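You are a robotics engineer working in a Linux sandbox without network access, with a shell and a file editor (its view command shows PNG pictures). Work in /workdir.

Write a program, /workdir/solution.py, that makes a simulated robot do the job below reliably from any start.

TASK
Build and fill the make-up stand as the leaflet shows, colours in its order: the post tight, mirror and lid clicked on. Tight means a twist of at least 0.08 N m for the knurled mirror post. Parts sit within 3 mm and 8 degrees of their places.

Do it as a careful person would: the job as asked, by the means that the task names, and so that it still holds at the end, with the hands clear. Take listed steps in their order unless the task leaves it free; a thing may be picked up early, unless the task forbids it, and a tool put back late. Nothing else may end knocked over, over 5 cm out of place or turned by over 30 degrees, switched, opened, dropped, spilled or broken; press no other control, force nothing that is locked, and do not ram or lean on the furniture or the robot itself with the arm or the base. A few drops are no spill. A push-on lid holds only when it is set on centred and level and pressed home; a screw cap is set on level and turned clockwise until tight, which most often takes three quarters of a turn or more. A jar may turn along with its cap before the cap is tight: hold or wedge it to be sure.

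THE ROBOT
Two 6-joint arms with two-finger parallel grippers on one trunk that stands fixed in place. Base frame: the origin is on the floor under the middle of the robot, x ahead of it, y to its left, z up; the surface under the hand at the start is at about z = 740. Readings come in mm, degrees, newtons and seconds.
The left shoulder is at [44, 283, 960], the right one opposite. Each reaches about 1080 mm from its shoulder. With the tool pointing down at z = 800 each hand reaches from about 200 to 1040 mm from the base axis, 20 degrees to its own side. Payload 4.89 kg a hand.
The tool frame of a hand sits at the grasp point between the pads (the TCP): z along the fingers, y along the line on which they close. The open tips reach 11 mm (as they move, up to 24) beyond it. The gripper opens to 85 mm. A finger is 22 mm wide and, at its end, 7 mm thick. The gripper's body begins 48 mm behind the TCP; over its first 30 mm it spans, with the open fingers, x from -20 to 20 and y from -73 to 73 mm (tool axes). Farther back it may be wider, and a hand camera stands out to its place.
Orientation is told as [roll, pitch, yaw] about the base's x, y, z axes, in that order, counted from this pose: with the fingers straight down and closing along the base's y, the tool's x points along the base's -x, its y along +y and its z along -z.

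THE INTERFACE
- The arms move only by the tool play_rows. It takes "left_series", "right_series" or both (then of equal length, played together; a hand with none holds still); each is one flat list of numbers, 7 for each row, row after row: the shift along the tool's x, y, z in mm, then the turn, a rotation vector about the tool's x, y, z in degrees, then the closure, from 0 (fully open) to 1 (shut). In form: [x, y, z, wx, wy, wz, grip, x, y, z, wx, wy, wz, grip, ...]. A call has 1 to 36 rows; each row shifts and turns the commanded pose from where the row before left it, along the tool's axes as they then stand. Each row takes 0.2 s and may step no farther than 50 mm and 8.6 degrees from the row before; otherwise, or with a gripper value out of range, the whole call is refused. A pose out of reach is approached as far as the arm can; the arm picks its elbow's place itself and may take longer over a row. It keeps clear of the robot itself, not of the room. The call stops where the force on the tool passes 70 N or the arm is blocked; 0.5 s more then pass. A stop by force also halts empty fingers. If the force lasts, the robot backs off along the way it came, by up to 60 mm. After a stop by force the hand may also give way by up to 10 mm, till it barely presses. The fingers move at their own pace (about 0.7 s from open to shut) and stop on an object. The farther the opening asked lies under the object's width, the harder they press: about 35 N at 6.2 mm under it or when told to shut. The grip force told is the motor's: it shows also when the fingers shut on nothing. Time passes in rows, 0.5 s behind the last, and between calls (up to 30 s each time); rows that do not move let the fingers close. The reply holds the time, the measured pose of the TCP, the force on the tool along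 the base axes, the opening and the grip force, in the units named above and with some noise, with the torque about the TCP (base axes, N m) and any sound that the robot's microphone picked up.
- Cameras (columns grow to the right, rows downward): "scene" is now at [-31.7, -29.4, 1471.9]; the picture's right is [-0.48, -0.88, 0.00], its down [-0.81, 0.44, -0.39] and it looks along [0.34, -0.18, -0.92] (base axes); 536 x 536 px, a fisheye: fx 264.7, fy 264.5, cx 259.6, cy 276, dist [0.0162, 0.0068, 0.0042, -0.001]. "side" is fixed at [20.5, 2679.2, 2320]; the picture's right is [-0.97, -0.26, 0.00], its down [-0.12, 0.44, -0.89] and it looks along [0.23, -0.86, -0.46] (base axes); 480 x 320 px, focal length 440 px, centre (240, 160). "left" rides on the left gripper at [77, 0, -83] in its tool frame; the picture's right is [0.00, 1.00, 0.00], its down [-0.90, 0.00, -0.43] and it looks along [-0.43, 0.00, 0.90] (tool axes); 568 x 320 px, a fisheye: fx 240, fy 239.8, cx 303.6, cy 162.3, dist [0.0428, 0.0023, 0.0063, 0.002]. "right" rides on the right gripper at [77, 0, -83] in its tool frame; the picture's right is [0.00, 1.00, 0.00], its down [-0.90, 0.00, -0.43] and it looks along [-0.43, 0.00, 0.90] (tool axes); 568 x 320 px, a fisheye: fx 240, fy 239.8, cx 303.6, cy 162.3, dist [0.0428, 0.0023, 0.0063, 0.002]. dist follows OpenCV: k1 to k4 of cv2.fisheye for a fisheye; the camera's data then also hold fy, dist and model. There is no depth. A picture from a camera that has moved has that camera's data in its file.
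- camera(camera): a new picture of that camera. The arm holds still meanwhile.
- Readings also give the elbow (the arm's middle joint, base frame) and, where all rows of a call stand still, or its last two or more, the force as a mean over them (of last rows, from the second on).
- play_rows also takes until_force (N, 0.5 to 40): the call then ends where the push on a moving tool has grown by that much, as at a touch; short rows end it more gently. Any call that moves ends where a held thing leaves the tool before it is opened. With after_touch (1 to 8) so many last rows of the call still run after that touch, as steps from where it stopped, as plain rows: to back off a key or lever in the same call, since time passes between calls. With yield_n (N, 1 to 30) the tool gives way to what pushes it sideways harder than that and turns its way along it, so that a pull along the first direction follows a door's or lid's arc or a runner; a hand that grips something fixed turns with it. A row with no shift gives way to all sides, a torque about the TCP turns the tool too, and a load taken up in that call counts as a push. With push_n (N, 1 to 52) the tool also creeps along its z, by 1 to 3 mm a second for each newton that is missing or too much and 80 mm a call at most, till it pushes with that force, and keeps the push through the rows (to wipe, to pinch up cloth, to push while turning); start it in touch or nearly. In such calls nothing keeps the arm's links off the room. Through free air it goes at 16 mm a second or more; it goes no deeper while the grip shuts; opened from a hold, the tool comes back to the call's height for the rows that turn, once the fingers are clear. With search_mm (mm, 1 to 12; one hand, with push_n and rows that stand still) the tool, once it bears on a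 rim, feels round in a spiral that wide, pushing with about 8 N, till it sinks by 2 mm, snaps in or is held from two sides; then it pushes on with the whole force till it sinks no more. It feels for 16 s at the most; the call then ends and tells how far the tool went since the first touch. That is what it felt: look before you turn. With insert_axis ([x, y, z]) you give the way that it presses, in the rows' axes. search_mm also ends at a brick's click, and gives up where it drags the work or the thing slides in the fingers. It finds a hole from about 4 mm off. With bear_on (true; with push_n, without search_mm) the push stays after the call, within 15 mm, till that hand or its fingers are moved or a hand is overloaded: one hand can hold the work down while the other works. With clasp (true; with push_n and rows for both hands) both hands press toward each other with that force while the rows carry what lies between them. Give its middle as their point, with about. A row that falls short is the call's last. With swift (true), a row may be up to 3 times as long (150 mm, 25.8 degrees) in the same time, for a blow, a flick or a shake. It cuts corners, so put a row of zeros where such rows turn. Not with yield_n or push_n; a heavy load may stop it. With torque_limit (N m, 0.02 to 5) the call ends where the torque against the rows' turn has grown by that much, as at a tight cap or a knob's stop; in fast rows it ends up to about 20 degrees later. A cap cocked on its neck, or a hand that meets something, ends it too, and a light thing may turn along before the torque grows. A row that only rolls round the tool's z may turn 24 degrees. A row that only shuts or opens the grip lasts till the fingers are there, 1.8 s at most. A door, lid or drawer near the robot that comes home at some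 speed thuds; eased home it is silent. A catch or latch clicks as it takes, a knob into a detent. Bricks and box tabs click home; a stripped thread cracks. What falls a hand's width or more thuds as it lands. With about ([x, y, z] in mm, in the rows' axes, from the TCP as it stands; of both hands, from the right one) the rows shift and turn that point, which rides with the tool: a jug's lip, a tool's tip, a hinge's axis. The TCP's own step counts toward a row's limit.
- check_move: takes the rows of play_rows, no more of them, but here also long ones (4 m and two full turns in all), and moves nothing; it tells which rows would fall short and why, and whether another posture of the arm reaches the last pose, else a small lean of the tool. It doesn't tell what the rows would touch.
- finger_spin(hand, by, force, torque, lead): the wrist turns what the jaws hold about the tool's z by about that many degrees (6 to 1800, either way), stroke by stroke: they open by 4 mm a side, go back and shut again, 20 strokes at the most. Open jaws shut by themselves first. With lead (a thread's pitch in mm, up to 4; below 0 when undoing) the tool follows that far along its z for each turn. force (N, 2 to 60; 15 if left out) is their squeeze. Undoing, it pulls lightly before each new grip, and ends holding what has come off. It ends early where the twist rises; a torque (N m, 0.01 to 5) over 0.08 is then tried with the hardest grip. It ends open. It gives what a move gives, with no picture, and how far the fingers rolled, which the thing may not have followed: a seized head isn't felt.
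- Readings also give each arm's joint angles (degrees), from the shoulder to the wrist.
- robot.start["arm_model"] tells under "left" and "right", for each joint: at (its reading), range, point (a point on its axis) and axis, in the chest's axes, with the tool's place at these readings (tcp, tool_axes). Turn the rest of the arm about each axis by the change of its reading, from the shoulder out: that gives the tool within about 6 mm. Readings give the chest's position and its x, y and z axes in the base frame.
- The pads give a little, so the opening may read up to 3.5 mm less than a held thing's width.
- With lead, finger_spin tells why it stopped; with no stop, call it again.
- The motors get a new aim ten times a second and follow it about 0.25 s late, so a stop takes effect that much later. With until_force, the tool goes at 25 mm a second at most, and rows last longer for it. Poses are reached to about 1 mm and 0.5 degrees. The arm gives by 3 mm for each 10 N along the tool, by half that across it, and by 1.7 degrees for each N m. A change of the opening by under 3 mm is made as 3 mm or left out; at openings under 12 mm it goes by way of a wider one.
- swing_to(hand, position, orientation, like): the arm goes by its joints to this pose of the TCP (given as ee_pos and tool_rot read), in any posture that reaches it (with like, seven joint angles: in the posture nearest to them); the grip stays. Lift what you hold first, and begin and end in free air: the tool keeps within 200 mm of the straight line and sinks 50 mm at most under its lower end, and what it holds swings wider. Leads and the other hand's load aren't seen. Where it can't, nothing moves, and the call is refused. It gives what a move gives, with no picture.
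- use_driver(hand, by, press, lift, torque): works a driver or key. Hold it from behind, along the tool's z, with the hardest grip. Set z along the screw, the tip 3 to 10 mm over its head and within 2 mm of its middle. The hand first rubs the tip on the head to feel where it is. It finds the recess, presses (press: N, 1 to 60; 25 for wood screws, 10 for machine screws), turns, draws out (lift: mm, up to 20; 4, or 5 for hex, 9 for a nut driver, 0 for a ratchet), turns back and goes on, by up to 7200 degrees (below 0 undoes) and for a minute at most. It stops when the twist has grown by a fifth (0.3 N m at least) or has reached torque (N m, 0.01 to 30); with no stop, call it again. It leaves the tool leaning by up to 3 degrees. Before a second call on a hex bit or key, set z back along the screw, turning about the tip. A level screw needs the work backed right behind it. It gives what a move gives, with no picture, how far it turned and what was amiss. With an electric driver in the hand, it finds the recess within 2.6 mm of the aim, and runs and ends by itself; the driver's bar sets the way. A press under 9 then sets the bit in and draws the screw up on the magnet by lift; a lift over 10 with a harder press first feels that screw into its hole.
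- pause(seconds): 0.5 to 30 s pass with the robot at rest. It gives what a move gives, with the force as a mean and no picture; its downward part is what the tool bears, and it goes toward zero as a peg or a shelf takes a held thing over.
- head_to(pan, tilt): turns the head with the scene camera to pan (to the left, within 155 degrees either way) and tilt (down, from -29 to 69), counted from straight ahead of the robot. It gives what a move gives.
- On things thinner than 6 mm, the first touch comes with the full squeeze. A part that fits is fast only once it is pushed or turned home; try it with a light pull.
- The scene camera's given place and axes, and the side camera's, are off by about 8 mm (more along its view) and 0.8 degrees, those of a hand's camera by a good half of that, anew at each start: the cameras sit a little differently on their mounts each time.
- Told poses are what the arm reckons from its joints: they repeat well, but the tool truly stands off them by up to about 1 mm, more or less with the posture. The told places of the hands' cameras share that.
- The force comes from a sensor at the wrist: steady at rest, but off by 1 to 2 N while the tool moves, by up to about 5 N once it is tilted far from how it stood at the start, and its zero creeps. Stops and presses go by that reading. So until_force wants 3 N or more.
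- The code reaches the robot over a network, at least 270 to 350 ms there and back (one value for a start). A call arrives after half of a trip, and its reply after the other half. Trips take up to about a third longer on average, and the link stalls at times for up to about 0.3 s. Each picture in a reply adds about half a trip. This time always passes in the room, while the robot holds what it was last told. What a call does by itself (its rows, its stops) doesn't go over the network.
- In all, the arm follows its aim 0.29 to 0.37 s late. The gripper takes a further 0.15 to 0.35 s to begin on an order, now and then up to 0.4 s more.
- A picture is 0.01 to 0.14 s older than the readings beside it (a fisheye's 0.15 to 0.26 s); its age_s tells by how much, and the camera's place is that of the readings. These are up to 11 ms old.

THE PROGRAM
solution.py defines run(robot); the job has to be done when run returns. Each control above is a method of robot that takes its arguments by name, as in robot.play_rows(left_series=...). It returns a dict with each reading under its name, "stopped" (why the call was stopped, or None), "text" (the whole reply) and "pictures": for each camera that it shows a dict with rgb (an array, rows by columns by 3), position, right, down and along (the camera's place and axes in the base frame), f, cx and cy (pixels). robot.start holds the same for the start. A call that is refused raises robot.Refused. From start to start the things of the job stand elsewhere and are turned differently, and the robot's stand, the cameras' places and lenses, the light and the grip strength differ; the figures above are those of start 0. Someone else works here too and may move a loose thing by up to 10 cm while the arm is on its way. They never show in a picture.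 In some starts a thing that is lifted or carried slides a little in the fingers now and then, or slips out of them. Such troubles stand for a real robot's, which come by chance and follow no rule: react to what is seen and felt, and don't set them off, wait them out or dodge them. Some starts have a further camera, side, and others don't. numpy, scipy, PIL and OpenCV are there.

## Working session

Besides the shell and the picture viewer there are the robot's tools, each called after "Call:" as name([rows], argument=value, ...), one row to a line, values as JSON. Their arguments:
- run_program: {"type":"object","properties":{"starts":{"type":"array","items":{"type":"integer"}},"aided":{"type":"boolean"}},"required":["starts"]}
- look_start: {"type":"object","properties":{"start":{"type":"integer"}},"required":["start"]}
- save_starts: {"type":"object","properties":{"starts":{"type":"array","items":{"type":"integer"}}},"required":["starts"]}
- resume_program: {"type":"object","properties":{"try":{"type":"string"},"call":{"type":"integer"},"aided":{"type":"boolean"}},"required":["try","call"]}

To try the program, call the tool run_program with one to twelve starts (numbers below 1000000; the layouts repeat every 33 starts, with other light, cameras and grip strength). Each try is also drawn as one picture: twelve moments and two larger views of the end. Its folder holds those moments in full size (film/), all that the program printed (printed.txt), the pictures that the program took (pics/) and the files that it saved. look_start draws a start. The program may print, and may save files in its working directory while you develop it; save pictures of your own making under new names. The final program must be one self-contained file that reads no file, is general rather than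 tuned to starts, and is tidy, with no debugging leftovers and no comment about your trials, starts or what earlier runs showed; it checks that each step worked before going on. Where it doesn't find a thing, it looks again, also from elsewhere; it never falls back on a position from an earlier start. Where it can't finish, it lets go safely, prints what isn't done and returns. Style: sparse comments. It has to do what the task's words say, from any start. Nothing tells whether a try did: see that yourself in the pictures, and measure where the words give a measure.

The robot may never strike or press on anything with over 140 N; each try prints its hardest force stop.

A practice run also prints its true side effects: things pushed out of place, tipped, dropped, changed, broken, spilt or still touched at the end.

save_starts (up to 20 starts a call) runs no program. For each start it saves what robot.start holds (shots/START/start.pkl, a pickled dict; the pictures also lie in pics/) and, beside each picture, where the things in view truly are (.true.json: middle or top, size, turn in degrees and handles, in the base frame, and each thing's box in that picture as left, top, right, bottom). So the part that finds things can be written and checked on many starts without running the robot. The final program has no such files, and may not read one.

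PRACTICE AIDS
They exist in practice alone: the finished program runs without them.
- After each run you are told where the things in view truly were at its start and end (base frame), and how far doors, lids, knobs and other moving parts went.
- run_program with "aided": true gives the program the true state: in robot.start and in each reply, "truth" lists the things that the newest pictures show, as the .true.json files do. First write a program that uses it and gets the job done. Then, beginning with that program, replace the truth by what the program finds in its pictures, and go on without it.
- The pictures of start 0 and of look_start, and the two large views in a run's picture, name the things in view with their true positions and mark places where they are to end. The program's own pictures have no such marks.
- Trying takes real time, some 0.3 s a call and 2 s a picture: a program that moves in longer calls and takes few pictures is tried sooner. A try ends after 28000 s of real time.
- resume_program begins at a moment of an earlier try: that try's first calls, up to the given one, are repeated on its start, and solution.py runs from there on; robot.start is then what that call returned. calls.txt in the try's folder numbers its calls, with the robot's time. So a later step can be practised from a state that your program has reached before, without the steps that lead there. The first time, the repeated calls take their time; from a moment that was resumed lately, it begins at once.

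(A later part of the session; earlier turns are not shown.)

```bash
cd /workdir; cat src/c_find.py
```

```text
# ---------------------------------------------------------------- finding things

# The tilts in which each kind of thing comes to rest; the first is that in which it is laid out.
RESTS = {"base": (0,), "rack": (0,), "divider": (0, 90, -90, 180), "post": (98, 0), "mirror": (0, 87, -87),
         "cup": (0, 90, 180), "pot": (0, 90, 180), "lid": (0, 180, 135), "polish": (0, 90), "lipstick": (0, 90, 180)}


def kind(thing):
    return thing.name.split()[-1]


def is_round(thing):
    return kind(thing) not in ("base", "rack", "divider", "mirror")


def unrolled(thing, at):
    """The same pose of a round thing, with its x axis level."""
    return at @ pose(axes=rot((np.degrees(np.arctan2(at[2, 1], at[2, 0])) - 90) * Z)) if is_round(thing) else at


def aligned(thing, at, like):
    """The same pose of a thing, spun about its own axis to be like another as far as its looks allow."""
    step = 0.01 if is_round(thing) else 180 if kind(thing) in ("divider", "mirror") else 360
    return at @ pose(axes=rot(step * round(yaw_of(at[:3, :3].T @ like[:3, :3]) / step) * Z))


def nearest_rest(thing, at):
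    """The tilt of rest that is nearest to a pose, and the pose turned to it about the thing's middle."""
    at = unrolled(thing, at)
    tilt = min(RESTS[kind(thing)], key=lambda tilt: angle(rot(tilt * X)[2], at[2, :3]))
    up = at[:3, :3] @ rot(tilt * X)[2]
    axes = rot(unit(np.cross(up, Z)) * angle(up, Z)) @ at[:3, :3]
    return tilt, pose(apply(at, thing.shape.centre) - axes @ thing.shape.centre, axes)


def mismatch(thing, a, b):
    """How far apart two poses of a thing are, and by what angle."""
    turn = angle(a[:3, 2], b[:3, 2])
    if not is_round(thing):
        turn = max(turn, 90 - abs(90 - angle(a[:3, 0], b[:3, 0])))
    return norm(apply(a, thing.shape.centre) - apply(b, thing.shape.centre)), turn


class Floor:
    """Heights of the table and of what stands on it."""
    CORNER, CELL = np.array([400, -800]), 2

    def __init__(self, things):
        self.heights = np.full((450, 800), TABLE)
        for thing in things:
            points = apply(thing.at, thing.shape.skin(1.5)[0])
            points = points[points[:, 2] < TABLE + 102]
            np.maximum.at(self.heights, self.cells(points), points[:, 2])
        self.heights = cv2.erode(self.heights, np.ones((2, 2)))

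    def cells(self, points):
        index = np.clip((points[..., :2] - self.CORNER) // self.CELL, 0, np.array(self.heights.shape) - 1).astype(int)
        return index[..., 0], index[..., 1]

    def lift(self, points, poses):
        """How far each pose has to rise to rest on the table, and to rest on what stands on it."""
        points = apply(poses, points)
        return np.c_[TABLE - points[..., 2].min(1), (self.heights[self.cells(points)] - points[..., 2]).max(1)]

    def settle(self, points, poses, sink=0):
        table, things = batched(lambda part: self.lift(points, part), poses, 400).T
        return shifted(poses, np.maximum(table, things - sink)[:, None] * Z)


class Table:
    """The part of the table top on which things can stand."""
    DEPTH = 543

    def __init__(self, views):
        xs, ys = np.arange(400, 950, 5.0), np.arange(-900, 900, 5.0)
        cells = np.stack(np.meshgrid(xs, ys, TABLE, indexing="ij"), -1)[:, :, 0]
        votes, count = np.zeros(cells.shape[:2]), np.full(cells.shape[:2], 0.01)
        for view in views:
            (u, v), rgb = view.cells(cells), view.sample(view.project(cells))
            votes += (np.ptp(rgb, axis=-1) < 0.07) * np.minimum(rgb.min(-1), 1) ** 2 * ~view.hidden[v, u]
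            count += ~view.hidden[v, u]

        def rise(profile):
            return np.convolve(np.pad(profile, 8, "edge"), np.repeat([1, -1], 8), "valid")[:-1]
        plain = votes / count
        self.front = xs[rise(plain[:, np.abs(ys) < 450].mean(1))[:60].argmax()]
        across = rise(plain[xs > self.front + 20].mean(0))
        self.right, self.left = ys[(across * (ys < -400)).argmax()], ys[(across * (ys > 400)).argmin()]

    def margin(self, points):
        x, y = points[..., 0], points[..., 1]
        return np.min([x - self.front, self.front + self.DEPTH - x, y - self.right, self.left - y], 0)


DIRECTIONS = unit(RANDOM.normal(size=(300, 3)))


@functools.cache
def probes(shape):
    """Points on a shape and points just clear of it, and for each viewing direction how much each one tells."""
    points, normals = shape.uncut.skin(1.5)
    inner, outer = RANDOM.choice(len(points), (2, 160))
    halo, shares, rims = points[outer] + (3 + shape.size / 15) * normals[outer], [], []
    for direction in DIRECTIONS:
        eye = shape.centre + 300 * direction
        depths = [shape.uncut.cast(eye, unit(spots - eye))[0] for spots in (points[inner], halo, (halo + points[outer]) / 2)]
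        shares.append(np.maximum(normals[inner] @ direction, 0) * (depths[0] > norm(points[inner] - eye) - 1))
        rim = np.isinf(depths[1:]).all(0)
        rims.append(rim * shares[-1].sum() / (rim.sum() + 5))
    return points[inner], halo, np.array(shares), np.array(rims)


@functools.cache
def contours(shape):
    """For each viewing direction, points on the shape's contour and the contour's directions."""
    contours = []
    for direction in DIRECTIONS:
        eye = shape.centre + 300 * direction
        points, tangents = shape.uncut.outline(eye)
        across = np.cross(tangents, unit(points - eye))
        a, b = (np.isinf(shape.uncut.cast(eye, unit(points + s * unit(across) - eye))[0]) for s in (-0.7, 0.7))
        weights = np.cumsum((a != b) * norm(across))
        chosen = np.searchsorted(weights, weights[-1] * ((0.5 + np.arange(48) * 0.618) % 1))
        contours.append((points[chosen], tangents[chosen]))
    return np.array(contours)


class Evidence:
    """Judges poses of a shape by where the pictures show colours and edges that the known things don't account for."""

    def __init__(self, shape, views, others):
        self.shape, self.views, self.others = shape, views, others
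        self.points, self.halo, self.shares, self.rims = probes(shape)
        self.colours, self.layer = np.unique(shape.colour_at(self.points), return_inverse=True)
        self.strong = TINTS[self.colours].min(1) < 0.7
        self.votes, self.depths = zip(*map(self.weigh, views))

    def weigh(self, view):
        """Per colour, how each pixel speaks for it, from -1 to 1; and how far off the known things are."""
        grid = view.grid(3)
        depth, _, colour, _ = cast(self.others, view.eye, view.rays(grid.reshape(-1, 2)))
        depth, colour = (cv2.resize(a.reshape(grid.shape[:2]).astype(np.float32), None, fx=3, fy=3, interpolation=0)[
            :view.limit[1] + 1, :view.limit[0] + 1] for a in (depth, colour))
        known = np.max([cv2.dilate((colour == c).astype(np.uint8), np.ones((5, 5))) * view.likeness[int(c)]
                        for c in np.unique(colour)], 0)
        votes = np.clip((view.likeness[self.colours] - np.maximum(known, 135).astype(np.float32)) / 120, -1, 1) * ~view.hidden
        return np.concatenate([votes, -np.maximum(votes[self.strong].max(0), 0)[None]]), cv2.dilate(depth, np.ones((3, 3)))

    def lines(self):
        """Per picture and heading, how near each pixel is to an edge that belongs to no known thing."""
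        maps = []
        for view, depth in zip(self.views, self.depths):
            known = np.zeros_like(view.lines)
            for other in self.others:
                points, tangents = other.shape.outline(apply(inv(other.at), view.eye))
                points, headings = apply(other.at, points), view.headings(apply(other.at, points), tangents @ other.at[:3, :3].T)
                u, v = view.cells(points)
                seen = depth[v, u] > norm(points - view.eye) - 3
                known[(headings[seen] + [[-1], [0], [1]]) % 8, v[seen], u[seen]] = 1
            fresh = [np.minimum(lines, 1 - 0.7 * cv2.dilate(old, np.ones((3, 3)))) for lines, old in zip(view.lines, known)]
            maps.append(np.array([np.max([share * cv2.dilate(lines, cv2.getStructuringElement(cv2.MORPH_ELLIPSE, (n, n)))
                                          for n, share in ((1, 1), (3, 0.9), (5, 0.65), (9, 0.35))], 0) for lines in fresh]))
        return maps

    def centres(self, poses):
        return apply(poses, self.shape.centre[None])[:, 0]

    def sides(self, view, poses):
        return (((view.eye - self.centres(poses))[:, None] @ poses[:, :3, :3])[:, 0] @ DIRECTIONS.T).argmax(1)

    def score(self, poses, n=160):
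        total, weight = np.zeros(len(poses)), np.full(len(poses), n / 40)
        inner, outer = apply(poses, self.points[:n]), apply(poses, self.halo[:n])
        for view, votes, depth in zip(self.views, self.votes, self.depths):
            side = self.sides(view, poses)
            for places, layer, share in ((inner, self.layer, self.shares[side, :n]), (outer, [-1] * n, self.rims[side, :n])):
                i, j = np.nonzero(share)
                u, v = view.cells(places[i, j])
                clear = (depth[v, u] > norm(places[i, j] - view.eye) - 5) | (places is outer)
                total += np.bincount(i, votes[np.take(layer, j), v, u] * share[i, j] * clear, len(poses))
                weight += np.bincount(i, share[i, j] * (1 - 0.85 * view.hidden[v, u]), len(poses)) * (places is inner)
        return total / weight

    def contour_score(self, poses, n=48):
        total, weight = 0, n / 8
        for view, lines, depth in zip(self.views, self.lines, self.depths):
            points, tangents = np.moveaxis(contours(self.shape)[self.sides(view, poses), :, :n], 1, 0)
            points, headings = apply(poses, points), view.headings(apply(poses, points), tangents @ np.swapaxes(poses[:, :3, :3], 1, 2))
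            u, v = view.cells(points)
            clear = (depth[v, u] > norm(points - view.eye) - 5) & ~view.hidden[v, u]
            total, weight = total + ((lines[headings, v, u] - 0.25) * clear).sum(1), weight + (0.3 + 0.7 * clear).sum(1)
        return total / weight

    def distinct(self, poses, scores, count):
        found = []
        for i in np.argsort(-scores)[:300]:
            spread = apply(poses[i], self.points)
            if len(found) < count and all(self.shape.uncut.distance(apply(inv(at), spread)).max() > 4 for _, at in found):
                found.append((scores[i], poses[i]))
        return found


def search(evidence, floor, tilts, doubt, tumbled):
    """Likely poses of a thing that rests on the floor; one that has tumbled may also lean, or sink into a gap."""
    shape, seeds = evidence.shape, []
    feet = shape.uncut.skin(shape.size / 7)[0]

    def score(poses, n=160):
        fits = batched(lambda part: evidence.score(part, n) + 1.5 * evidence.contour_score(part, 3 * n // 10), poses, 800)
        return fits - doubt(evidence.centres(poses), 10)

    def leaders(poses, scores, number):
        order = np.argsort(-scores)[:4 * number]
        centres = evidence.centres(poses[order])
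        rivals = np.tril(cdist(centres, centres) < shape.size, -1).sum(1)
        return order[np.argsort(0.35 * rivals / number - scores[order])[:number]]

    def sometimes(*size):
        return tumbled * RANDOM.integers(0, 2, size)

    for view, votes in zip(evidence.views, evidence.votes):
        c, v, u = np.nonzero([cv2.blur(vote, (3, 3)) > 0.25 for vote in votes[:-1]])
        rays = view.rays(np.c_[u, v])
        spots = view.eye + rays * ((TABLE + 20 - view.eye[2]) / np.minimum(rays[:, 2], -1e-3))[:, None]
        keep = (doubt(spots, 40) < 1) & evidence.strong[c]
        if not keep.any():
            continue
        _, cell, crowd = np.unique(spots[keep, :2] // (2 * shape.size), axis=0, return_inverse=True, return_counts=True)
        chance = np.minimum(crowd, 100)[cell] / crowd[cell] * np.exp(-25 * doubt(spots[keep], 40))
        count = (15000 if tumbled else 2400) // len(evidence.views)
        pick = RANDOM.choice(np.flatnonzero(keep), count, p=chance / chance.sum())
        anchors = evidence.points[(RANDOM.random((count, len(evidence.layer))) * (evidence.layer == c[pick, None])).argmax(1)]
        axes = rot(RANDOM.uniform(0, 360, (count, 1)) * Z) @ rot(RANDOM.choice(tilts, (count, 1)) * X)
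        axes = axes @ rot(RANDOM.normal(0, 1, (count, 3)) * RANDOM.choice((0, 15, 50), (count, 3)) * sometimes(count, 1))
        poses, offsets = pose((0, 0, 0), axes), (axes @ anchors[..., None])[..., 0]
        sink = RANDOM.uniform(0, 17, count) * RANDOM.choice((1, 30), count) * sometimes(count)
        for _ in range(2 + tumbled):
            height = floor.settle(feet, poses, sink)[:, 2, 3] + offsets[:, 2]
            poses = pose(view.eye + rays[pick] * ((height - view.eye[2]) / rays[pick, 2])[:, None] - offsets, axes)
        seeds.append(floor.settle(feet, poses, sink))
    if not seeds:
        return []
    poses = np.concatenate(seeds)
    poses = poses[leaders(poses, score(poses, 40), min(len(poses) // 12, 750))]
    scores = score(poses)
    for size, keep in zip(np.geomspace(1, 0.15, 14), np.geomspace(40, 6, 14).astype(int) * (1 + 5 * tumbled)):
        best = leaders(poses, scores, keep)
        poses, scores = poses[best], scores[best]
        tries, count = np.repeat(poses, 6, 0), 6 * len(poses)
        axes = rot(RANDOM.normal(0, 18 * size, (count, 3)) * (0.6 * sometimes(count, 1) * (X + Y) + Z)) @ tries[:, :3, :3]
        moves = RANDOM.normal(0, size * (4 + shape.size / 12), (count, 3))
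        tries = pose(evidence.centres(tries) + moves - axes @ shape.centre, axes)
        tries = floor.settle(feet, tries, (floor.settle(feet, tries) - tries)[:, 2, 3].clip(0) * sometimes(count))
        gains = score(tries).reshape(-1, 6)
        better = gains.max(1) > scores
        poses[better] = tries.reshape(-1, 6, 4, 4)[np.arange(len(poses)), gains.argmax(1)][better]
        scores = np.maximum(scores, gains.max(1))
    return evidence.distinct(poses, scores, 4 + 4 * tumbled)


RACK_PLACES = {"long divider": standing(0, 65, 0, 8), "first short divider": standing(-40, 20, 0, 8),
               "second short divider": standing(-40, -25, 0, 8), "third short divider": standing(-40, -68, 0, 8),
               "mirror": standing(55, -30, 90, 8)}


class World:
    """What is known of the things. A thing that sits in the rack or the base moves with it."""

    def __init__(self):
        self.table, self.fixtures = None, []
        names = [name for name in SHAPES if name != "short divider"] + [n for n in RACK_PLACES if "short" in n]
        self.things = {name: Thing(name, SHAPES["short divider" if "short" in name else name]) for name in names}
        self.base, self.rack = self.things["base"], self.things["rack"]
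        self.carrier = {self.things[name]: self.rack for name in RACK_PLACES}

    def scene(self, *without):
        return [thing for thing in self.things.values() if thing.at is not None and thing not in without]

    def group(self, thing):
        return [thing] + [rider for rider, carrier in self.carrier.items() if carrier is thing]

    def put(self, thing, at):
        for rider in self.group(thing)[1:]:
            rider.at = at @ (RACK_PLACES[rider.name] if rider.at is None else inv(thing.at) @ rider.at)
        thing.at = at

    @contextlib.contextmanager
    def without(self, things):
        """Thinks some things away for a while."""
        poses = [thing.at for thing in things]
        for thing in things:
            thing.at = None
        yield
        for thing, at in zip(things, poses):
            thing.at = at

    def lose(self, thing):
        thing.last_seen, thing.at = thing.centre, None
        self.carrier.pop(thing, None)

    def attach(self, thing):
        """Lets a thing that stands in its place in the rack move with it again."""
        if thing.name in RACK_PLACES and np.all(np.less(mismatch(thing, thing.at, self.rack.at @ RACK_PLACES[thing.name]), (3, 5))):
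            self.carrier[thing] = self.rack

    def freedom(self, thing, slack=FLAT):
        return self.group(thing), pose(thing.centre), slack

    def refine(self, thing, views, slack=FLAT, reaches=(6, 4, 2, 2)):
        fit(views, self.scene(), [self.freedom(thing, slack)], reaches)
        return support(views, self.scene(), self.group(thing))

    def evidence(self, thing, views):
        return Evidence(thing.shape, views, self.scene(*self.group(thing)) + self.fixtures)

    def colour_score(self, thing, views):
        return self.evidence(thing, views).score(thing.at[None])[0]

    def check_ends(self, thing, views):
        """Turns the idea of a thing upside down where its notches or its mouth show at the other end, and tells if so."""
        other, wrong = Thing(thing.name, thing.shape, thing.at @ pose(2 * thing.shape.centre, rot(180 * X))), False
        if kind(thing) == "divider":
            fits = [support(views, self.scene(thing) + [idea], [idea]) for idea in (thing, other)]
            log("  notch", np.round(fits, 2))  #D
            wrong = fits[1] > fits[0] + 0.025
        elif kind(thing) in ("cup", "pot"):
            wrong = self.mouth_misfit(thing, views) > 0.05
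        thing.at = other.at if wrong else thing.at
        return wrong

    def mouth_misfit(self, thing, views):
        """Above zero where the mouth of a vessel looks light and even, or its bottom dark and shaded."""
        points, normals = thing.shape.uncut.skin(4)
        ends, verdict = np.rint(normals[:, 2]) * (norm(points[:, :2]) < 18), 0
        for view in views:
            places, rays = apply(thing.at, points), unit(apply(thing.at, points) - view.eye)
            facing = -(rays * (normals @ thing.at[:3, :3].T)).sum(1)
            seen = (facing > 0.3) & view.inside(view.project(places))
            seen &= cast(self.scene(thing) + [view.hand], view.eye, rays)[0] > norm(places - view.eye)
            light = view.sample(view.project(places)).max(1) + 0.02
            end, wall = seen & (ends != 0), seen & (normals[:, 2] == 0)
            if end.sum() > 25 and wall.sum() > 10:
                dark, bright = np.percentile(light[end], (17, 85))
                ratio = dark / bright * dark / np.median(light[wall])
                verdict += (facing * ends)[end].mean() * np.clip(np.log(ratio / 0.28), -1, 1)
                log("  mouth", ends[end].mean(), round(facing[end].mean(), 2), round(ratio, 2))  #D
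        return verdict

    def locate(self, thing, views, near=None, tumbled=False, guesses=(), ruled_out=()):
        """Searches the pictures for a thing and gives how well its best pose suits them, from 0 to about 1."""
        def doubt(places, slack):
            away = 0 if near is None else norm(places[..., :2] - near[0][:2]) - slack
            barred = (self.table.margin(places) < -slack) | (away > (near[1] if near else 1))
            return 0.0003 * away + barred + sum(norm(places[..., :2] - spot[:2]) < 60 for spot in ruled_out)

        def rate(at, slack, bonus=0.0):
            self.put(thing, at)
            if tumbled and is_round(thing):
                self.check_ends(thing, views)
            edges = self.refine(thing, views, slack, (12, 8, 5, 3, 2) if carrier else (5, 3, 2, 2))
            colours, contour = evidence.score(thing.at[None])[0], evidence.contour_score(thing.at[None])[0]
            afloat = np.clip(abs(clearance(apply(thing.at, skin)[None], 0 * skin[:, 0], others)[0]) - 1, 0, 8)
            bonus -= tumbled * 0.03 * afloat + min(doubt(thing.centre, 20), 0.1)
            bonus -= 0.2 * (carrier and before is not None and angle(before[:3, 0], thing.at[:3, 0]) > 45)
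            log("   rate", round(edges, 2), round(colours, 2), round(contour, 2), round(bonus, 2), thing.centre.round(), round(angle(thing.at[:3, 2], Z)))  #D
            rated.append((0.6 * edges * np.clip(0.6 + 2 * colours, 0, 1) + 0.3 * colours + 0.7 * contour + bonus, thing.at))

        before, rated, tilts, carrier = thing.at, [], RESTS[kind(thing)], thing in (self.base, self.rack)
        if not tumbled:
            tilts = tilts[:1] if before is None else [nearest_rest(thing, before)[0]]
        others, skin = self.scene(*self.group(thing)), thing.shape.skin(2)[0]
        evidence, floor = self.evidence(thing, views), Floor(others if tumbled else [])
        found = search(evidence, floor, tilts, doubt, tumbled)
        found = [at for score, at in found if score > 0.6 * found[0][0] > 0]
        if carrier:
            found = [at @ pose(axes=rot(turn * Z)) for i, at in enumerate(found)
                     if all(norm(at[:3, 3] - other[:3, 3]) > 60 for other in found[:i])
                     for turn in range(0, 360, 90 if thing is self.rack else 180)]
        for at in found:
            rate(at, FREE if tumbled else FLAT)
            if tumbled:
                level = floor.settle(skin, nearest_rest(thing, thing.at)[1][None])[0]
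                if np.all(np.less(mismatch(thing, level, thing.at), (10, 15))):
                    rate(level, FLAT, 0.08)
        for at in guesses:
            rate(at, SETTLED if tumbled else FLAT, 0.08)
        rating, at = max(rated, key=lambda pair: pair[0], default=(0, before))
        if at is not None:
            self.put(thing, unrolled(thing, at))
            if tumbled:
                self.check_ends(thing, views)
        log("locate", thing.name, round(rating, 2), None if at is None else (thing.centre.round(), round(angle(thing.at[:3, 2], Z))))  #D
        return rating

    def track(self, thing, view):
        """Brings a thing's pose up to date from a close view, and gives how well its edges then show."""
        before = thing.at
        self.put(thing, best_nudge(view, self.scene(), self.group(thing)) @ before)
        rating, seen = self.refine(thing, [view], NEARBY, (4, 2, 2)), thing.at
        if rating < 0.55:
            self.locate(thing, [view], (thing.centre, 130))
            elsewhere = support([view], self.scene(), self.group(thing))
            log("  elsewhere", round(rating, 2), round(elsewhere, 2), (thing.at - before)[:3, 3])  #D
            if elsewhere > rating + 0.08:
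                rating, seen = elsewhere, thing.at
        self.put(thing, aligned(thing, seen, before))
        return rating

    def locate_in_hand(self, thing, view):
        """Finds how a held thing has slid and swung between the pads."""
        tool, before, rated = view.hand.at, thing.at, []
        pads = tool @ pose(12 * Z)
        if kind(thing) == "divider":
            return fit([view], self.scene(), [([thing], pads, (0.1, 1.5, 0.1, 0.1, 0.1, 0.3))], (3, 2))
        sinking = [unit(down * (1, 0, 1)) for down in (-pads[2, :3], -(thing.taken_from @ inv(before) @ pads)[2, :3])]
        slide, way, swing = (a.ravel() for a in np.meshgrid(np.arange(-9, 31, 1.5), (0, 1), np.arange(-75, 76, 3)))
        poses = pads @ pose(slide[:, None] * np.array(sinking)[way], rot(swing[:, None] * Y)) @ inv(pads) @ before
        evidence, doubt = self.evidence(thing, [view]), 0.002 * (np.abs(slide) + np.abs(swing)) + 0.04 * (swing != 0) + 0.06 * (slide < 0)
        scores = evidence.score(poses) - doubt
        chosen = [*np.flatnonzero((swing == 0) & (way == 0) & (slide % 3 == 0)), *np.argsort(-scores)[:30:3]]
        for i in chosen:
            thing.at = poses[i]
            fit([view], self.scene(), [([thing], pads, IN_HAND)], (3, 2))
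            edges = support([view], self.scene(), [thing])
            rated.append((edges + 0.2 * scores[i] - doubt[i] + 0.05 * (slide[i] == swing[i] == 0), thing.at, i))
        _, thing.at, i = max(rated, key=lambda entry: entry[0])
        log("  in hand", round(_, 2), "slide", slide[i], "swing", swing[i], "unslid", round(rated[3][0], 2), round(scores[i], 2), (inv(pads) @ thing.at @ inv(before) @ pads)[:3, 3], turn_of((inv(pads) @ thing.at @ inv(before) @ pads)[:3, :3]))  #D

    def calibrate(self, views, reaches):
        mounts = list({id(view.mount): view.mount for view in views}.values())
        fit(views, self.scene(), [self.freedom(t) for t in self.scene(*self.carrier)], reaches, mounts)

    def read_leaflet(self, views):
        """Reads the colour order of both rows off the leaflet's plan, and notes where the leaflet stands."""
        places = np.stack(np.meshgrid(np.arange(930, 1200, 6), np.arange(-500, 400, 6), TABLE), -1).reshape(-1, 3)
        poses = pose(places, rot(-90 * Z) @ rot(60 * X))
        marks = [(x, y, 0) for x in (-56, -30, 0, 30, 56) for y in (20, 47, 74)]
        marks += [(x, y, 0) for x in (-70, 70) for y in (25, 47, 70)] + [(x, y, 0) for x in (-40, 0, 40) for y in (6, 88)]
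        marks, brown, count = apply(poses, marks), 0, 0.5
        for view in views:
            u, v = view.cells(marks)
            count = count + ~view.hidden[v, u]
            brown = brown + np.clip(view.image[..., 0] - view.image[..., 2], 0, 0.3)[v, u] * ~view.hidden[v, u]
        contrast = (brown / count) @ np.repeat([1 / 15, -1 / 12], [15, 12])
        plan, orders = Thing("plan", PLAN, poses[contrast.argmax()]), {}
        fit(views, self.scene() + [plan], [([plan], pose(plan.centre), (20, 20, 2, 0.1, 1, 5))], (6, 4, 2, 2))
        log("leaflet", contrast.max(), plan.at[:3, 3].round(), round(yaw_of(plan.at)), support(views, self.scene() + [plan], [plan]))  #D
        for row, y in ROWS.items():
            spots = apply(plan.at, [(PLAN_SCALE * x, 47 + PLAN_SCALE * y, 0) for x in COLUMNS])
            seen = np.log([view.sample(view.project(spots)).clip(0) + 0.1 for view in views])
            misfit = {order: (seen - np.log(np.array([PALETTE[hue][1] for hue in order]) + 0.1)).std(1).mean(1).min()
                      for order in itertools.permutations(HUES)}
            orders[row] = min(misfit, key=misfit.get)
            log("leaflet", row, orders[row], np.sort(list(misfit.values()))[:2].round(2))  #D
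            if misfit[orders[row]] > 0.25:
                raise Trouble("the leaflet can't be read")
        self.fixtures = [Thing("leaflet", LEAFLET, plan.at), Thing("carton", CARTON, standing(self.table.front + Table.DEPTH + 5, 0))]
        return orders
```

```bash
cd /workdir; cat src/d_arm.py src/e_plan.py
```

```text
# ---------------------------------------------------------------- arms

LIMITS = np.array([(-170, 170), (-95, 112), (2, 164), (-66, 273), (16, 135), (-171, 171)])
SAG = 16  # room kept under a carried thing, which may slide down in the fingers


def tool_pose(position, yaw=0.0, pitch=0.0):
    return pose(position, rot(yaw * Z) @ rot(pitch * Y) @ DOWN)


def backwards(tools):
    """The way on which a hand comes and goes: as near to straight up as the pads allow."""
    return unit(Z - tools[..., :3, 1] * tools[..., 2, 1, None])


@functools.cache
def hand_points(width):
    """Points on the gripper, each with the radius that it stands for."""
    shape, tip = hand_shape(width), tip_reach(width)
    fine, coarse = shape.skin(4)[0], shape.skin(14)[0]
    fine, coarse = fine[fine[:, 2] > tip - 25], coarse[coarse[:, 2] <= tip - 25]
    return np.vstack([fine, coarse]), np.r_[np.zeros(len(fine)), np.minimum((tip - 25 - coarse[:, 2]) / 6 + 1, 7)]


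class Arm:
    def __init__(self, robot, side, world):
        self.robot, self.side, self.world, self.reading = robot, side, world, robot.start
        self.shoulder = np.array([60, 420 * SIDES[side], 960])
        self.flange = np.array([-X, -SIDES[side] * Z, -SIDES[side] * Y])
        self.aim, self.opening, self.mount = self.at, min(85.0, self.width), np.eye(4)
        self.rest = tool_pose((450, 520 * SIDES[side], 1050))
        self.held = self.grasp = self.other = self.upset = None
        self.heard, self.barred = "", []

    @property
    def at(self):
        turn = Rotation.from_euler("xyz", self.reading[self.side + "_tool_rot"], degrees=True)
        return pose(self.reading[self.side + "_ee_pos"], turn.as_matrix() @ DOWN)

    @property
    def width(self):
        return float(np.clip(self.reading[self.side + "_width"], 0, 85))

    @property
    def hand(self):
        return Thing("hand", hand_shape(round(self.width)), self.at)

    @property
    def force(self):
        return np.array(self.reading[self.side + "_force"])

    def posture(self, tools):
        """Joint angles, the reach to spare, and points along the wrist and forearm."""
        s, wrist = SIDES[self.side], tools[:, :3, 3] - 242 * tools[:, :3, 2] - self.shoulder
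        heading = np.arctan2(wrist[:, 1], wrist[:, 0]) + s * np.arcsin(np.minimum(134 / norm(wrist[:, :2]), 1))
        plane = rot(np.degrees(heading)[:, None] * Z)
        local = np.swapaxes(plane, 1, 2) @ tools[:, :3, :3] @ self.flange
        lean, roll = np.arctan2(s * local[:, 0, 1], s * local[:, 2, 1]), np.arctan2(s * local[:, 1, 0], -s * local[:, 1, 2])
        out, across = plane[:, :, 0], plane[:, :, 1]
        knuckle = wrist - 100 * (np.cos(lean)[:, None] * out - np.sin(lean)[:, None] * Z)
        x, z = (knuckle * out).sum(1), knuckle[:, 2]
        bend = np.arccos(np.clip((x * x + z * z - 425 ** 2 - 392 ** 2) / (2 * 425 * 392), -1, 1))
        lift = np.arctan2(x, z) - np.arctan2(392 * np.sin(bend), 425 + 392 * np.cos(bend))
        joints = np.degrees(np.c_[heading, lift, bend, lift + bend - lean, np.arccos(np.clip(local[:, 1, 1], -1, 1)), roll])
        end, elbow = x[:, None] * out + z[:, None] * Z, 425 * (np.sin(lift)[:, None] * out + np.cos(lift)[:, None] * Z)
        links = [wrist + 70 * tools[:, :3, 2], wrist, knuckle, knuckle + 30 * s * -across, (knuckle + end) / 2]
        links += [end + share * (elbow - end) for share in (0, 0.2, 0.4, 0.7)]
        spare = np.where(((joints > LIMITS[:, 0]) & (joints < LIMITS[:, 1])).all(1), 817 - np.hypot(x, z), -99)
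        return joints, spare, np.stack(links, 1) + self.shoulder

    def spare(self, tools):
        return self.posture(tools.reshape(-1, 4, 4))[1].reshape(tools.shape[:-2])

    def body(self, tools, width):
        points, radii = hand_points(round(width))
        links = self.posture(tools)[2]
        return np.hstack([apply(tools, points), links]), np.r_[radii, np.full(links.shape[1], 62.0)]

    def room(self, tools, width, things, **options):
        rooms = batched(lambda part: clearance(*self.body(part, width), things, **options), tools.reshape(-1, 4, 4), 200)
        return rooms.reshape(tools.shape[:-2])

    def obstacles(self, *without):
        return self.world.scene(self.held, *without) + self.world.fixtures + [self.other.hand]

    def call(self, control, **arguments):
        try:
            self.reading = getattr(self.robot, control)(**arguments)
        except self.robot.Refused as refusal:
            self.aim = self.at
            raise Trouble(f"{control} was refused: {refusal}") from None
        if self.reading["stopped"] or control == "finger_spin" or "push_n" in arguments:
            self.aim = self.at
        self.heard += "".join(line for line in self.reading["text"].splitlines() if line.startswith("heard"))
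        if self.reading["stopped"] or "heard" in self.reading["text"] or control == "finger_spin" or "push_n" in arguments: log("  ", self.side, self.reading["time_s"], self.at[:3, 3], self.force, self.width, [l[:400] for l in self.reading["text"].split("\n") if not l.startswith(("left", "right", "chest", "head ", "time_s", "truth")) and "as much as was asked" not in l])  #D
        if self.held:
            self.held.at = self.at @ inv(self.grasp)
            if "left the tool" in (self.reading["stopped"] or "") or self.width < 1.5:
                thing, self.held = self.held, None
                self.world.lose(thing)
                raise Trouble(f"the {thing.name} slipped out of the fingers")
        return self.reading["stopped"]

    def play(self, tools, **options):
        """Runs through the poses, a row each, and tells whether it was stopped. Shifts count in whole tenths."""
        tools = through(self.aim, tools, 48, 8.3)
        for i in range(0, len(tools), 36):
            start, rows = self.aim, []
            for tool in tools[i:i + 36]:
                step = inv(self.aim) @ tool
                shift, turn = step[:3, 3].round(1), turn_of(step[:3, :3]).round(2)
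                self.aim = self.aim @ pose(shift, rot(turn))
                rows += [*shift.tolist(), *turn.tolist(), 1 - self.opening / 85]
            line, straight = unit((self.aim - start)[:3, 3]), np.allclose(start[:3, :3], self.aim[:3, :3], atol=0.01)
            axes, stopped = self.aim[:3, :3], self.call("play_rows", **{self.side + "_series": rows}, **options)
            if stopped:
                if straight and "row's line" in stopped:
                    self.aim = pose(start[:3, 3] + line * (line @ (self.at - start)[:3, 3]), axes)
                return True
        return False

    def go(self, tool, step=40, turn_step=8, **options):
        return self.play(between(self.aim, tool, step, turn_step), **options)

    def settle(self, tool):
        """Goes to a pose nearby, and makes up for what the hand falls short of it."""
        for target in range(3):
            miss = (tool - self.at)[:3, 3]
            log("  settle", miss, turn_of(tool[:3, :3] @ self.at[:3, :3].T))  #D
            if target and norm(miss * (1, 1, 0.6)) < 0.5 or self.go(
                    shifted(self.aim, 0.7 * miss) if target else tool, step=2, until_force=7):
                return

    def follow(self, tools, wary=0):
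        """Runs through poses in free air; so near to the last one, it goes slowly and stops at a touch."""
        def miss():
            return norm((self.at - tools[-1])[:3, 3])
        tools = np.concatenate([tools, tools[-1:]])
        near = norm((tools - tools[-1])[:, :3, 3]) < wary
        fast, slow = np.split(tools, [np.argmax(near) if wary else len(tools)])
        stopped = len(fast) and self.play(fast) or len(slow) and self.play(slow, until_force=10)
        if not stopped and miss() > 1.6:
            stopped = self.play(tools[[-1, -1]])
        if not stopped and 1.6 < miss() < 15:
            log("  resync", (self.at - tools[-1])[:3, 3])  #D
            self.aim = self.at
            stopped = self.go(tools[-1], step=3)
        if stopped or miss() > 4 or norm(turn_of(self.at[:3, :3].T @ tools[-1][:3, :3])) > 2.5:
            log("short", self.side, tools[-1][:3, 3], self.at[:3, 3], self.reading["stopped"], self.reading["text"][-300:])  #D
            self.aim = self.at
            if stopped:
                self.upset = self.at[:3, 3]
                raise Trouble(f"the {self.side} hand met something")
            raise NoWay(f"the {self.side} arm fell short")

    def back_off(self, distance):
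        self.follow(between(self.aim, self.within_reach(shifted(self.aim, distance * backwards(self.aim))), 8, 8))

    def grip(self, opening):
        self.opening = float(np.clip(opening, 0, 85))
        self.play(self.aim[None].copy())

    def release(self, opening):
        self.held = None
        self.grip(opening)

    def path_room(self, tools):
        room = self.room(tools, max(self.width, self.opening), self.obstacles())
        if self.held:
            points = apply(tools @ inv(self.grasp), self.held.shape.skin(5)[0])
            sag = np.clip(norm((tools - self.aim)[:, :2, 3]) - 3, 0, SAG)
            points = np.hstack([points, points - sag[:, None, None] * Z])
            room = np.minimum(room, clearance(points, np.zeros(points.shape[1]), self.obstacles()))
        return room

    def sweep(self, start, end):
        """Poses from start to end in which the wrist's joints turn evenly, drawn in where they would be out of reach."""
        ends = self.posture(np.array([start, end]))[0]
        count = max(len(between(start, end, 25 if self.held else 45, 5.5)), int(np.abs(np.diff(ends[:, 4:], axis=0)).max() / 7) + 1)
        share = np.arange(1, count + 1)[:, None] / count
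        heading, lift, bend, pitch, tilt, roll = (ends[0] + share * (ends[1] - ends[0])).T[..., None]
        wrist = rot((lift + bend - pitch) * Y) @ rot(SIDES[self.side] * tilt * X) @ rot(roll * Y) @ self.flange.T
        for _ in range(3):
            tools = self.within_reach(pose(start[:3, 3] + share * (end - start)[:3, 3], rot(heading * Z) @ wrist))
            heading = self.posture(tools)[0][:, :1]
        return np.concatenate([tools[:-1], end[None]])

    def route(self, target, least=-1):
        """The lowest clear way to a pose that has at least so much room: up, across and down."""
        start = self.aim
        ends = self.path_room(np.array([start, target]))
        if ends[1] < least:
            raise NoWay(f"the {self.side} hand has no room there")
        for margin, rise in itertools.product((12, 4), (None, 0, 15, 30, 50, 75, 100, 140, 190)):
            corners = np.array([start, target])
            if rise is not None:
                corners = self.within_reach(shifted(corners, (corners[:, 2, 3].max() + rise - corners[:, 2, 3, None]) * Z))
            up, down = (between(a, b, 22, 8)[:None if norm((a - b)[:3, 3]) > 0.1 else 0]
                        for a, b in ((start, corners[0]), (corners[1], target)))
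            tools = np.concatenate([up, self.sweep(*corners), down])
            if self.spare(tools[1:]).min(initial=9) > 1:
                dense = through(start, tools, 14, 8)
                need = np.min([np.full(len(dense), margin)] + [
                    room - 1.5 + 0.3 * np.maximum(norm((dense - end)[:, :2, 3]) - 5, 0)
                    for room, end in zip(ends, (start, target))], 0)
                if (self.path_room(dense) >= need).all():
                    return tools
        raise NoWay(f"the {self.side} arm finds no clear way")

    def within_reach(self, tools):
        inward = unit((self.shoulder - tools[..., :3, 3]) * (1, 1, 0))
        options = shifted(tools[..., None, :, :], np.arange(0, 160, 4)[:, None] * inward[..., None, :])
        return shifted(tools, 4 * np.argmax(self.spare(options) > 3, -1)[..., None] * inward)

    def move(self, target, **options):
        if not self.other.held:
            self.other.park()
        try:
            self.follow(self.route(target, **options), 110 * (target[2, 3] < TABLE + 175))
        except Trouble:
            self.barred.append(target)
            raise

    def park(self):
        if norm((self.aim - self.rest)[:3, 3]) > 20:
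            self.follow(self.route(self.rest))

    def look(self):
        self.play(self.aim[None].copy())
        reply = self.robot.camera(camera=self.side)
        view = View(reply["pictures"][self.side], self.mount, self.at, self.width)
        keep(view, self, reply.get("truth"))  #D
        return view


# ---------------------------------------------------------------- planning

ENTER_GAP, NARROW_GAP, LEAVE_GAP, STEEPEST = 14, 8, 7, 77
Grasp = collections.namedtuple("Grasp", "tool width cost opening")
Plan = collections.namedtuple("Plan", "cost arm grasp")
MEETING = np.array([680, 0, 990])
AROUND = pose(axes=rot(np.arange(0, 360, 15)[:, None] * Z))


def grasps(width, points, pitches, bites, closings=(Y,), approach=-Z, cost=0.0):
    """The finger tips pass a point by the bite, the tool pitched about the line on which they close."""
    return [Grasp(pose(point, np.c_[np.cross(closing, approach), closing, approach] @ rot(pitch * Y))
                  @ pose((0, 0, bite - tip_reach(width))), width, cost + (max(bites) - bite) / 8, min(width + ENTER_GAP, 85))
            for point, closing, bite in itertools.product(points, closings, bites)
            for pitch in sorted({*pitches, *(-p for p in pitches if p < 180)})]


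def divider_grasps(*places):
    return [grasp for x, cost in places for grasp in grasps(4, [(x, 0, 23), (-x, 0, 23)], (0, 15, 30), (9, 4), cost=cost)
            + flat_grasps(x, (0, 20), (5, 1), 2)]


def flat_grasps(x, pitches, bites, cost):
    return grasps(30, [(x, 0, 15), (-x, 0, 15)], pitches, bites, (Z, -Z), Y, cost)


def corner_grasps(x):
    return (grasps(4, [(x, 0, 21), (-x, 0, 21)], (60, 90), (7, 3), cost=3)
            + grasps(4, [(x, 0, 9), (-x, 0, 9)], range(60, 181, 30), (7, 3), cost=3))


def end_to_end(length):
    return grasps(length, [(0, 0, length / 2)], (0,), (7, 1), (Z,), Y, 3)


PITCHES, LOW_PITCHES = range(0, 136, 15), range(45, 181, 15)
GRASPS = {
    "base": grasps(7, [(x, FRAME_Y + y, 25) for x in COLUMNS for y in (-37.5, 37.5)], (0, 20, 40), (9, 3), (Y, -Y))
    + grasps(7, [(x, y, 25) for x in (-73.5, 73.5) for y in ROWS.values()], (0, 20, 40), (9, 3), (X, -X), cost=0.5),
    "rack": grasps(11, [at[:3, 3] + 3 * Z for name, at in RACK_PLACES.items() if "short" in name], (0,), (1.5,), (Y, -Y)),
    "long divider": grasps(4, [(0, 0, 18)], (0, 15, 30), (9, 6)) + divider_grasps((18, 1), (54, 8)) + corner_grasps(60)
    + flat_grasps(69, (0, 8), (1, -1), 6),
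    "short divider": divider_grasps((18, 1)) + corner_grasps(24) + flat_grasps(33, (0, 12), (1, -1), 6)
    + grasps(73, [(0, 0, 15)], range(30, 181, 30), (5, 1), (X,), cost=3),
    "post": grasps(17, [(0, 0, 42)], (0, 15, 30, 49, 60, 75, 98, 120), (10, 6, 3, 1))
    + grasps(32, [(0, 0, 6)], LOW_PITCHES, (8, 3), cost=3) + end_to_end(73),
    "mirror": grasps(12, [(0, 0, 88)], (0, 15, 30, 45), (9,)) + grasps(12, [(0, 0, 62)], range(30, 136, 15), (-17, -27), cost=3)
    + grasps(18, [(0, 0, 6)], (0, 20), (7, 4), (X, -X), Y, 2),
    "cup": grasps(48, [(0, 0, 66)], PITCHES, (10,)) + grasps(48, [(0, 0, 20)], LOW_PITCHES, (10, 3), cost=2),
    "pot": grasps(48, [(0, 0, 36)], PITCHES, (10,)) + grasps(48, [(0, 0, 18)], LOW_PITCHES, (10, 3), cost=2) + end_to_end(55),
    "lid": grasps(18, [(0, 0, 19)], range(0, 91, 15), (6, 3, 1)) + grasps(48, [(0, 0, 7.5)], range(0, 181, 15), (5,), cost=2),
    "polish": grasps(16, [(0, 0, 56)], PITCHES, (10, 6, 3)) + grasps(28, [(0, 0, 17)], LOW_PITCHES, (8, 2), cost=3) + end_to_end(72),
    "lipstick": grasps(21, [(0, 0, 52)], PITCHES, (10, 5, 1)) + grasps(21, [(0, 0, 19)], LOW_PITCHES, (8, 1), cost=3)
    + end_to_end(71)}


@functools.cache
def grasps_of(thing):
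    """The listed grasps that keep clear of the thing itself, also with the fingers less open for tight places."""
    listed = next(GRASPS[name] for name in GRASPS if thing.name.endswith(name))
    listed = listed + [grasp._replace(cost=grasp.cost + 5, opening=grasp.width + NARROW_GAP) for grasp in listed]

    def clear(grasp):
        points, radii = hand_points(round(grasp.opening))
        return (thing.shape.distance(apply(grasp.tool, points)) - radii).min() > 0.9
    return list(filter(clear, listed))


def turns_of(thing):
    """The turns that leave a thing looking the same."""
    return AROUND[::{"base": 24, "rack": 24, "divider": 12, "mirror": 12}.get(kind(thing), 1)]


class Seat:
    """A place for a thing, on the table or on an anchor.

    The thing meets the anchor's rim at the height of the entry and, once it is in, bears at the height of the catch."""

    def __init__(self, offset, anchor=None, entry=0, catch=0):
        self.offset, self.anchor, self.entry, self.catch = offset, anchor, entry, catch

    @property
    def at(self):
        return self.anchor.at @ self.offset if self.anchor else self.offset


def effort(arm, tools, steepest=STEEPEST):
    """A rating of tool poses by tilt, reach and twist of the wrist; infinite where the arm can't work."""
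    flat = tools.reshape(-1, 4, 4)
    joints, spare, _ = arm.posture(flat)
    spare = np.minimum(spare, arm.spare(shifted(flat, 45 * Z)))
    tilt, wrist = angle(flat[:, :3, 2], -Z), np.abs(joints[:, 5])
    cost = tilt / 15 + np.maximum(tilt - 50, 0) / 5 + np.maximum(30 - spare, 0) / 15 + wrist / 300 + np.maximum(wrist - 140, 0) / 10
    failures = sum((norm((flat - tool)[:, :2, 3]) < 30) & (np.abs(flat - tool)[:, :3, :3].max((1, 2)) < 0.2) for tool in arm.barred)
    return np.where((spare > 5) & (tilt < steepest) & (failures < 3), cost + 5 * failures, np.inf).reshape(tools.shape[:-2])


def hold_costs(arm, thing, at, grasp, steepest=None):
    """A rating of taking a thing at a pose or, with a limit to the tool's tilt, of leaving it there; one for each turn."""
    tools, others = at @ turns_of(thing) @ grasp.tool, arm.world.scene(thing) + arm.world.fixtures
    costs, opening = effort(arm, tools, steepest or STEEPEST), grasp.width + LEAVE_GAP if steepest else grasp.opening
    for rise, width in ((0, grasp.width), (0, opening), (15, opening), (40, opening)):
        open_to = np.flatnonzero(costs < np.inf)
        room = arm.room(shifted(tools, rise * backwards(tools))[open_to], width, others, table_factor=3)
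        costs[open_to] += np.where(room > 0.4, 2 / np.clip(room, 0.4, 12), np.inf)
    return costs


def plan(arms, thing, start, goal, steepest=STEEPEST):
    """The best way for one arm to take a thing from one pose to another, or None."""
    turns, listed, options = turns_of(thing), grasps_of(thing), []
    tools = turns @ np.array([grasp.tool for grasp in listed])[:, None]
    for arm in arms:
        bounds = effort(arm, start @ tools).min(1) + effort(arm, goal @ tools, steepest).min(1)
        options += [(bound + grasp.cost + 1, arm, grasp) for bound, grasp in zip(bounds, listed)]
    best = Plan(np.inf, None, None)
    for bound, arm, grasp in sorted(options, key=lambda option: option[0]):
        if bound >= best.cost:
            break
        taking = hold_costs(arm, thing, start, grasp)
        if taking.min() < best.cost:
            cost = grasp.cost + taking.min() + hold_costs(arm, thing, goal, grasp, steepest).min()
            if cost < best.cost:
                best = Plan(cost, arm, grasp._replace(tool=turns[taking.argmin()] @ grasp.tool))
    return best if best.arm else None


def holds(arm, thing, at, steepest=None):
    """All ways in which an arm can hold a thing at a pose, the best first."""
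    options = []
    for grasp in grasps_of(thing):
        costs = hold_costs(arm, thing, at, grasp, steepest) + grasp.cost
        options += [Plan(costs[i], arm, grasp._replace(tool=turns_of(thing)[i] @ grasp.tool))
                    for i in np.argsort(costs)[:2] if costs[i] < np.inf]
    return sorted(options, key=lambda option: option.cost)


def plan_handover(giver, thing, goal, steepest):
    """How one arm takes a thing, where it holds it out, and how the other takes it over for the goal."""
    taker, turns, best = giver.other, turns_of(thing), (np.inf,)
    rolls = rot(np.array([(0, 0, yaw) for yaw in (0, -25, 25)]))[:, None] @ rot(np.arange(0, 360, 20)[:, None] * Y)
    for give, take in itertools.product(holds(giver, thing, thing.at)[:12], holds(taker, thing, goal, steepest)[:30]):
        if give.cost + take.cost + 6 > best[0]:
            continue
        first, seconds = give.grasp.tool, turns[::1 + (len(turns) > 2)] @ take.grasp.tool
        points, radii = hand_points(round(take.grasp.opening))
        shape = hand_shape(round(give.grasp.opening))
        for second in seconds[angle(seconds[:, :3, 2], first[:3, 2]) > 55]:
            room = (shape.distance(apply(inv(first) @ second, points)) - radii).min()
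            if room < 3:
                continue
            apart = unit(first[:3, 2] - second[:3, 2]) * -SIDES[giver.side]
            aside = unit(np.cross(apart, (0.3, 0.5, 0.8)))
            axes = rolls.reshape(-1, 3, 3) @ np.array([aside, apart, np.cross(aside, apart)])
            meetings = pose(MEETING - axes @ thing.shape.centre, axes)
            costs = give.cost + take.cost + 12 / min(room, 20) + sum(
                effort(arm, meetings @ tool, 110) / 3 for arm, tool in ((giver, first), (taker, second)))
            if costs.min() < best[0]:
                best = costs.min(), give, meetings[costs.argmin()], take._replace(grasp=take.grasp._replace(tool=second))
    return best[1:]


def footprint_gaps(thing, poses, points):
    """How far the points lie from the outline of a thing at each of the poses."""
    local = apply(inv(poses), points)[..., :2] - thing.shape.centre[:2]
    return norm(np.maximum(np.abs(local) - (thing.shape.high - thing.shape.low)[:2] / 2, 0))


def top_of(thing):
    return apply(thing.at, thing.shape.skin(12)[0])[:, 2].max()


def low_points(thing):
    points = apply(thing.at, thing.shape.skin(12)[0])
    return points[points[:, 2] < TABLE + 130]


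def free_spots(world, thing, arms, keep_out=()):
    """Places on the table at which a thing can stand for one of the arms, the best first."""
    spots = np.stack(np.meshgrid(np.arange(560, 1000, 20), np.arange(-560, 561, 20), TABLE), -1).reshape(-1, 3)
    radius = (thing.shape.high - thing.shape.low)[:2].max() / 2
    taken = np.vstack([low_points(other) for other in [*world.scene(thing), *world.fixtures, *keep_out]])
    room = np.minimum(cKDTree(taken[:, :2]).query(spots[:, :2])[0], world.table.margin(spots)) - radius
    tools = np.stack([tool_pose(spots + 50 * Z, yaw, pitch) for yaw in (-45, 0, 45) for pitch in (0, -25)])
    costs = np.min([effort(arm, tools).min(0) for arm in arms], 0) + norm(spots - thing.centre) / 150
    costs += np.where(room > 12, 90 / np.clip(room, 12, 60), np.inf)
    while costs.min() < np.inf:
        spot = spots[costs.argmin()]
        costs[norm(spots - spot) < 50] = np.inf
        yield spot


def resting(thing, spot, yaw, tilt):
    axes = rot(yaw * Z) @ rot(tilt * X)
    lowest = (thing.shape.skin(1.5)[0] @ axes[2]).min()
    return pose(spot - axes @ thing.shape.centre * (1, 1, 0) - lowest * Z, axes)


def best_site(world, arms, carrier, needs):
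    """Where to slide the base or the rack so that the arms can work on it, and what stands in the way.

    Each need is a set of tool poses on the carrier and, for each arm, the price of serving it with that arm."""
    changes = np.stack(np.meshgrid(np.arange(-240, 61, 15), np.arange(-240, 241, 15),
                                   np.arange(-60, 61, 15) * (carrier is world.base)), -1).reshape(-1, 3)
    changes = np.unique(changes, axis=0)
    prices = norm(changes) / 12 + 6 * changes.any(1)
    others = [*world.scene(*world.group(carrier)), *world.fixtures]
    points = [low_points(other) for other in others]
    gaps_now = [footprint_gaps(carrier, carrier.at, part).min(initial=99) for part in points]
    tools, firsts = np.concatenate([need[0] for need in needs]), np.cumsum([0] + [len(need[0]) for need in needs[:-1]])
    best = np.inf, None, []
    for i in np.argsort(prices):
        if prices[i] >= best[0]:
            break
        site = pose(carrier.at[:3, 3] + (*changes[i, :2], 0), rot(changes[i, 2] * Z) @ carrier.at[:3, :3])
        cost = prices[i] + np.min([np.minimum.reduceat(effort(arm, site @ tools), firsts) + [need[1][arm] for need in needs]
                                   for arm in arms], 0).sum()
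        if cost < best[0]:
            way = between(carrier.at, site, 10, 4)
            blockers = [other for other, part, gap in zip(others, points, gaps_now)
                        if footprint_gaps(carrier, way, part).min(initial=99) < min(gap - 0.1, 10)]
            cost += sum(np.inf if other in (world.base, world.rack, *world.carrier, *world.fixtures) else 7 for other in blockers)
            if cost < best[0] and (not changes[i].any() or world.table.margin(apply(site, carrier.shape.skin(60)[0])).min() > 5
                                   and plan(arms, carrier, carrier.at, site)):
                best = cost, site, blockers
    log("site", carrier.name, round(best[0], 1), None if best[1] is None else ((best[1] - carrier.at)[:2, 3], round(yaw_of(best[1] @ inv(carrier.at)))), [b.name for b in best[2]])  #D
    if best[1] is None:
        raise Trouble(f"there is no place within reach for the {carrier.name}")
    return best[1:]
```

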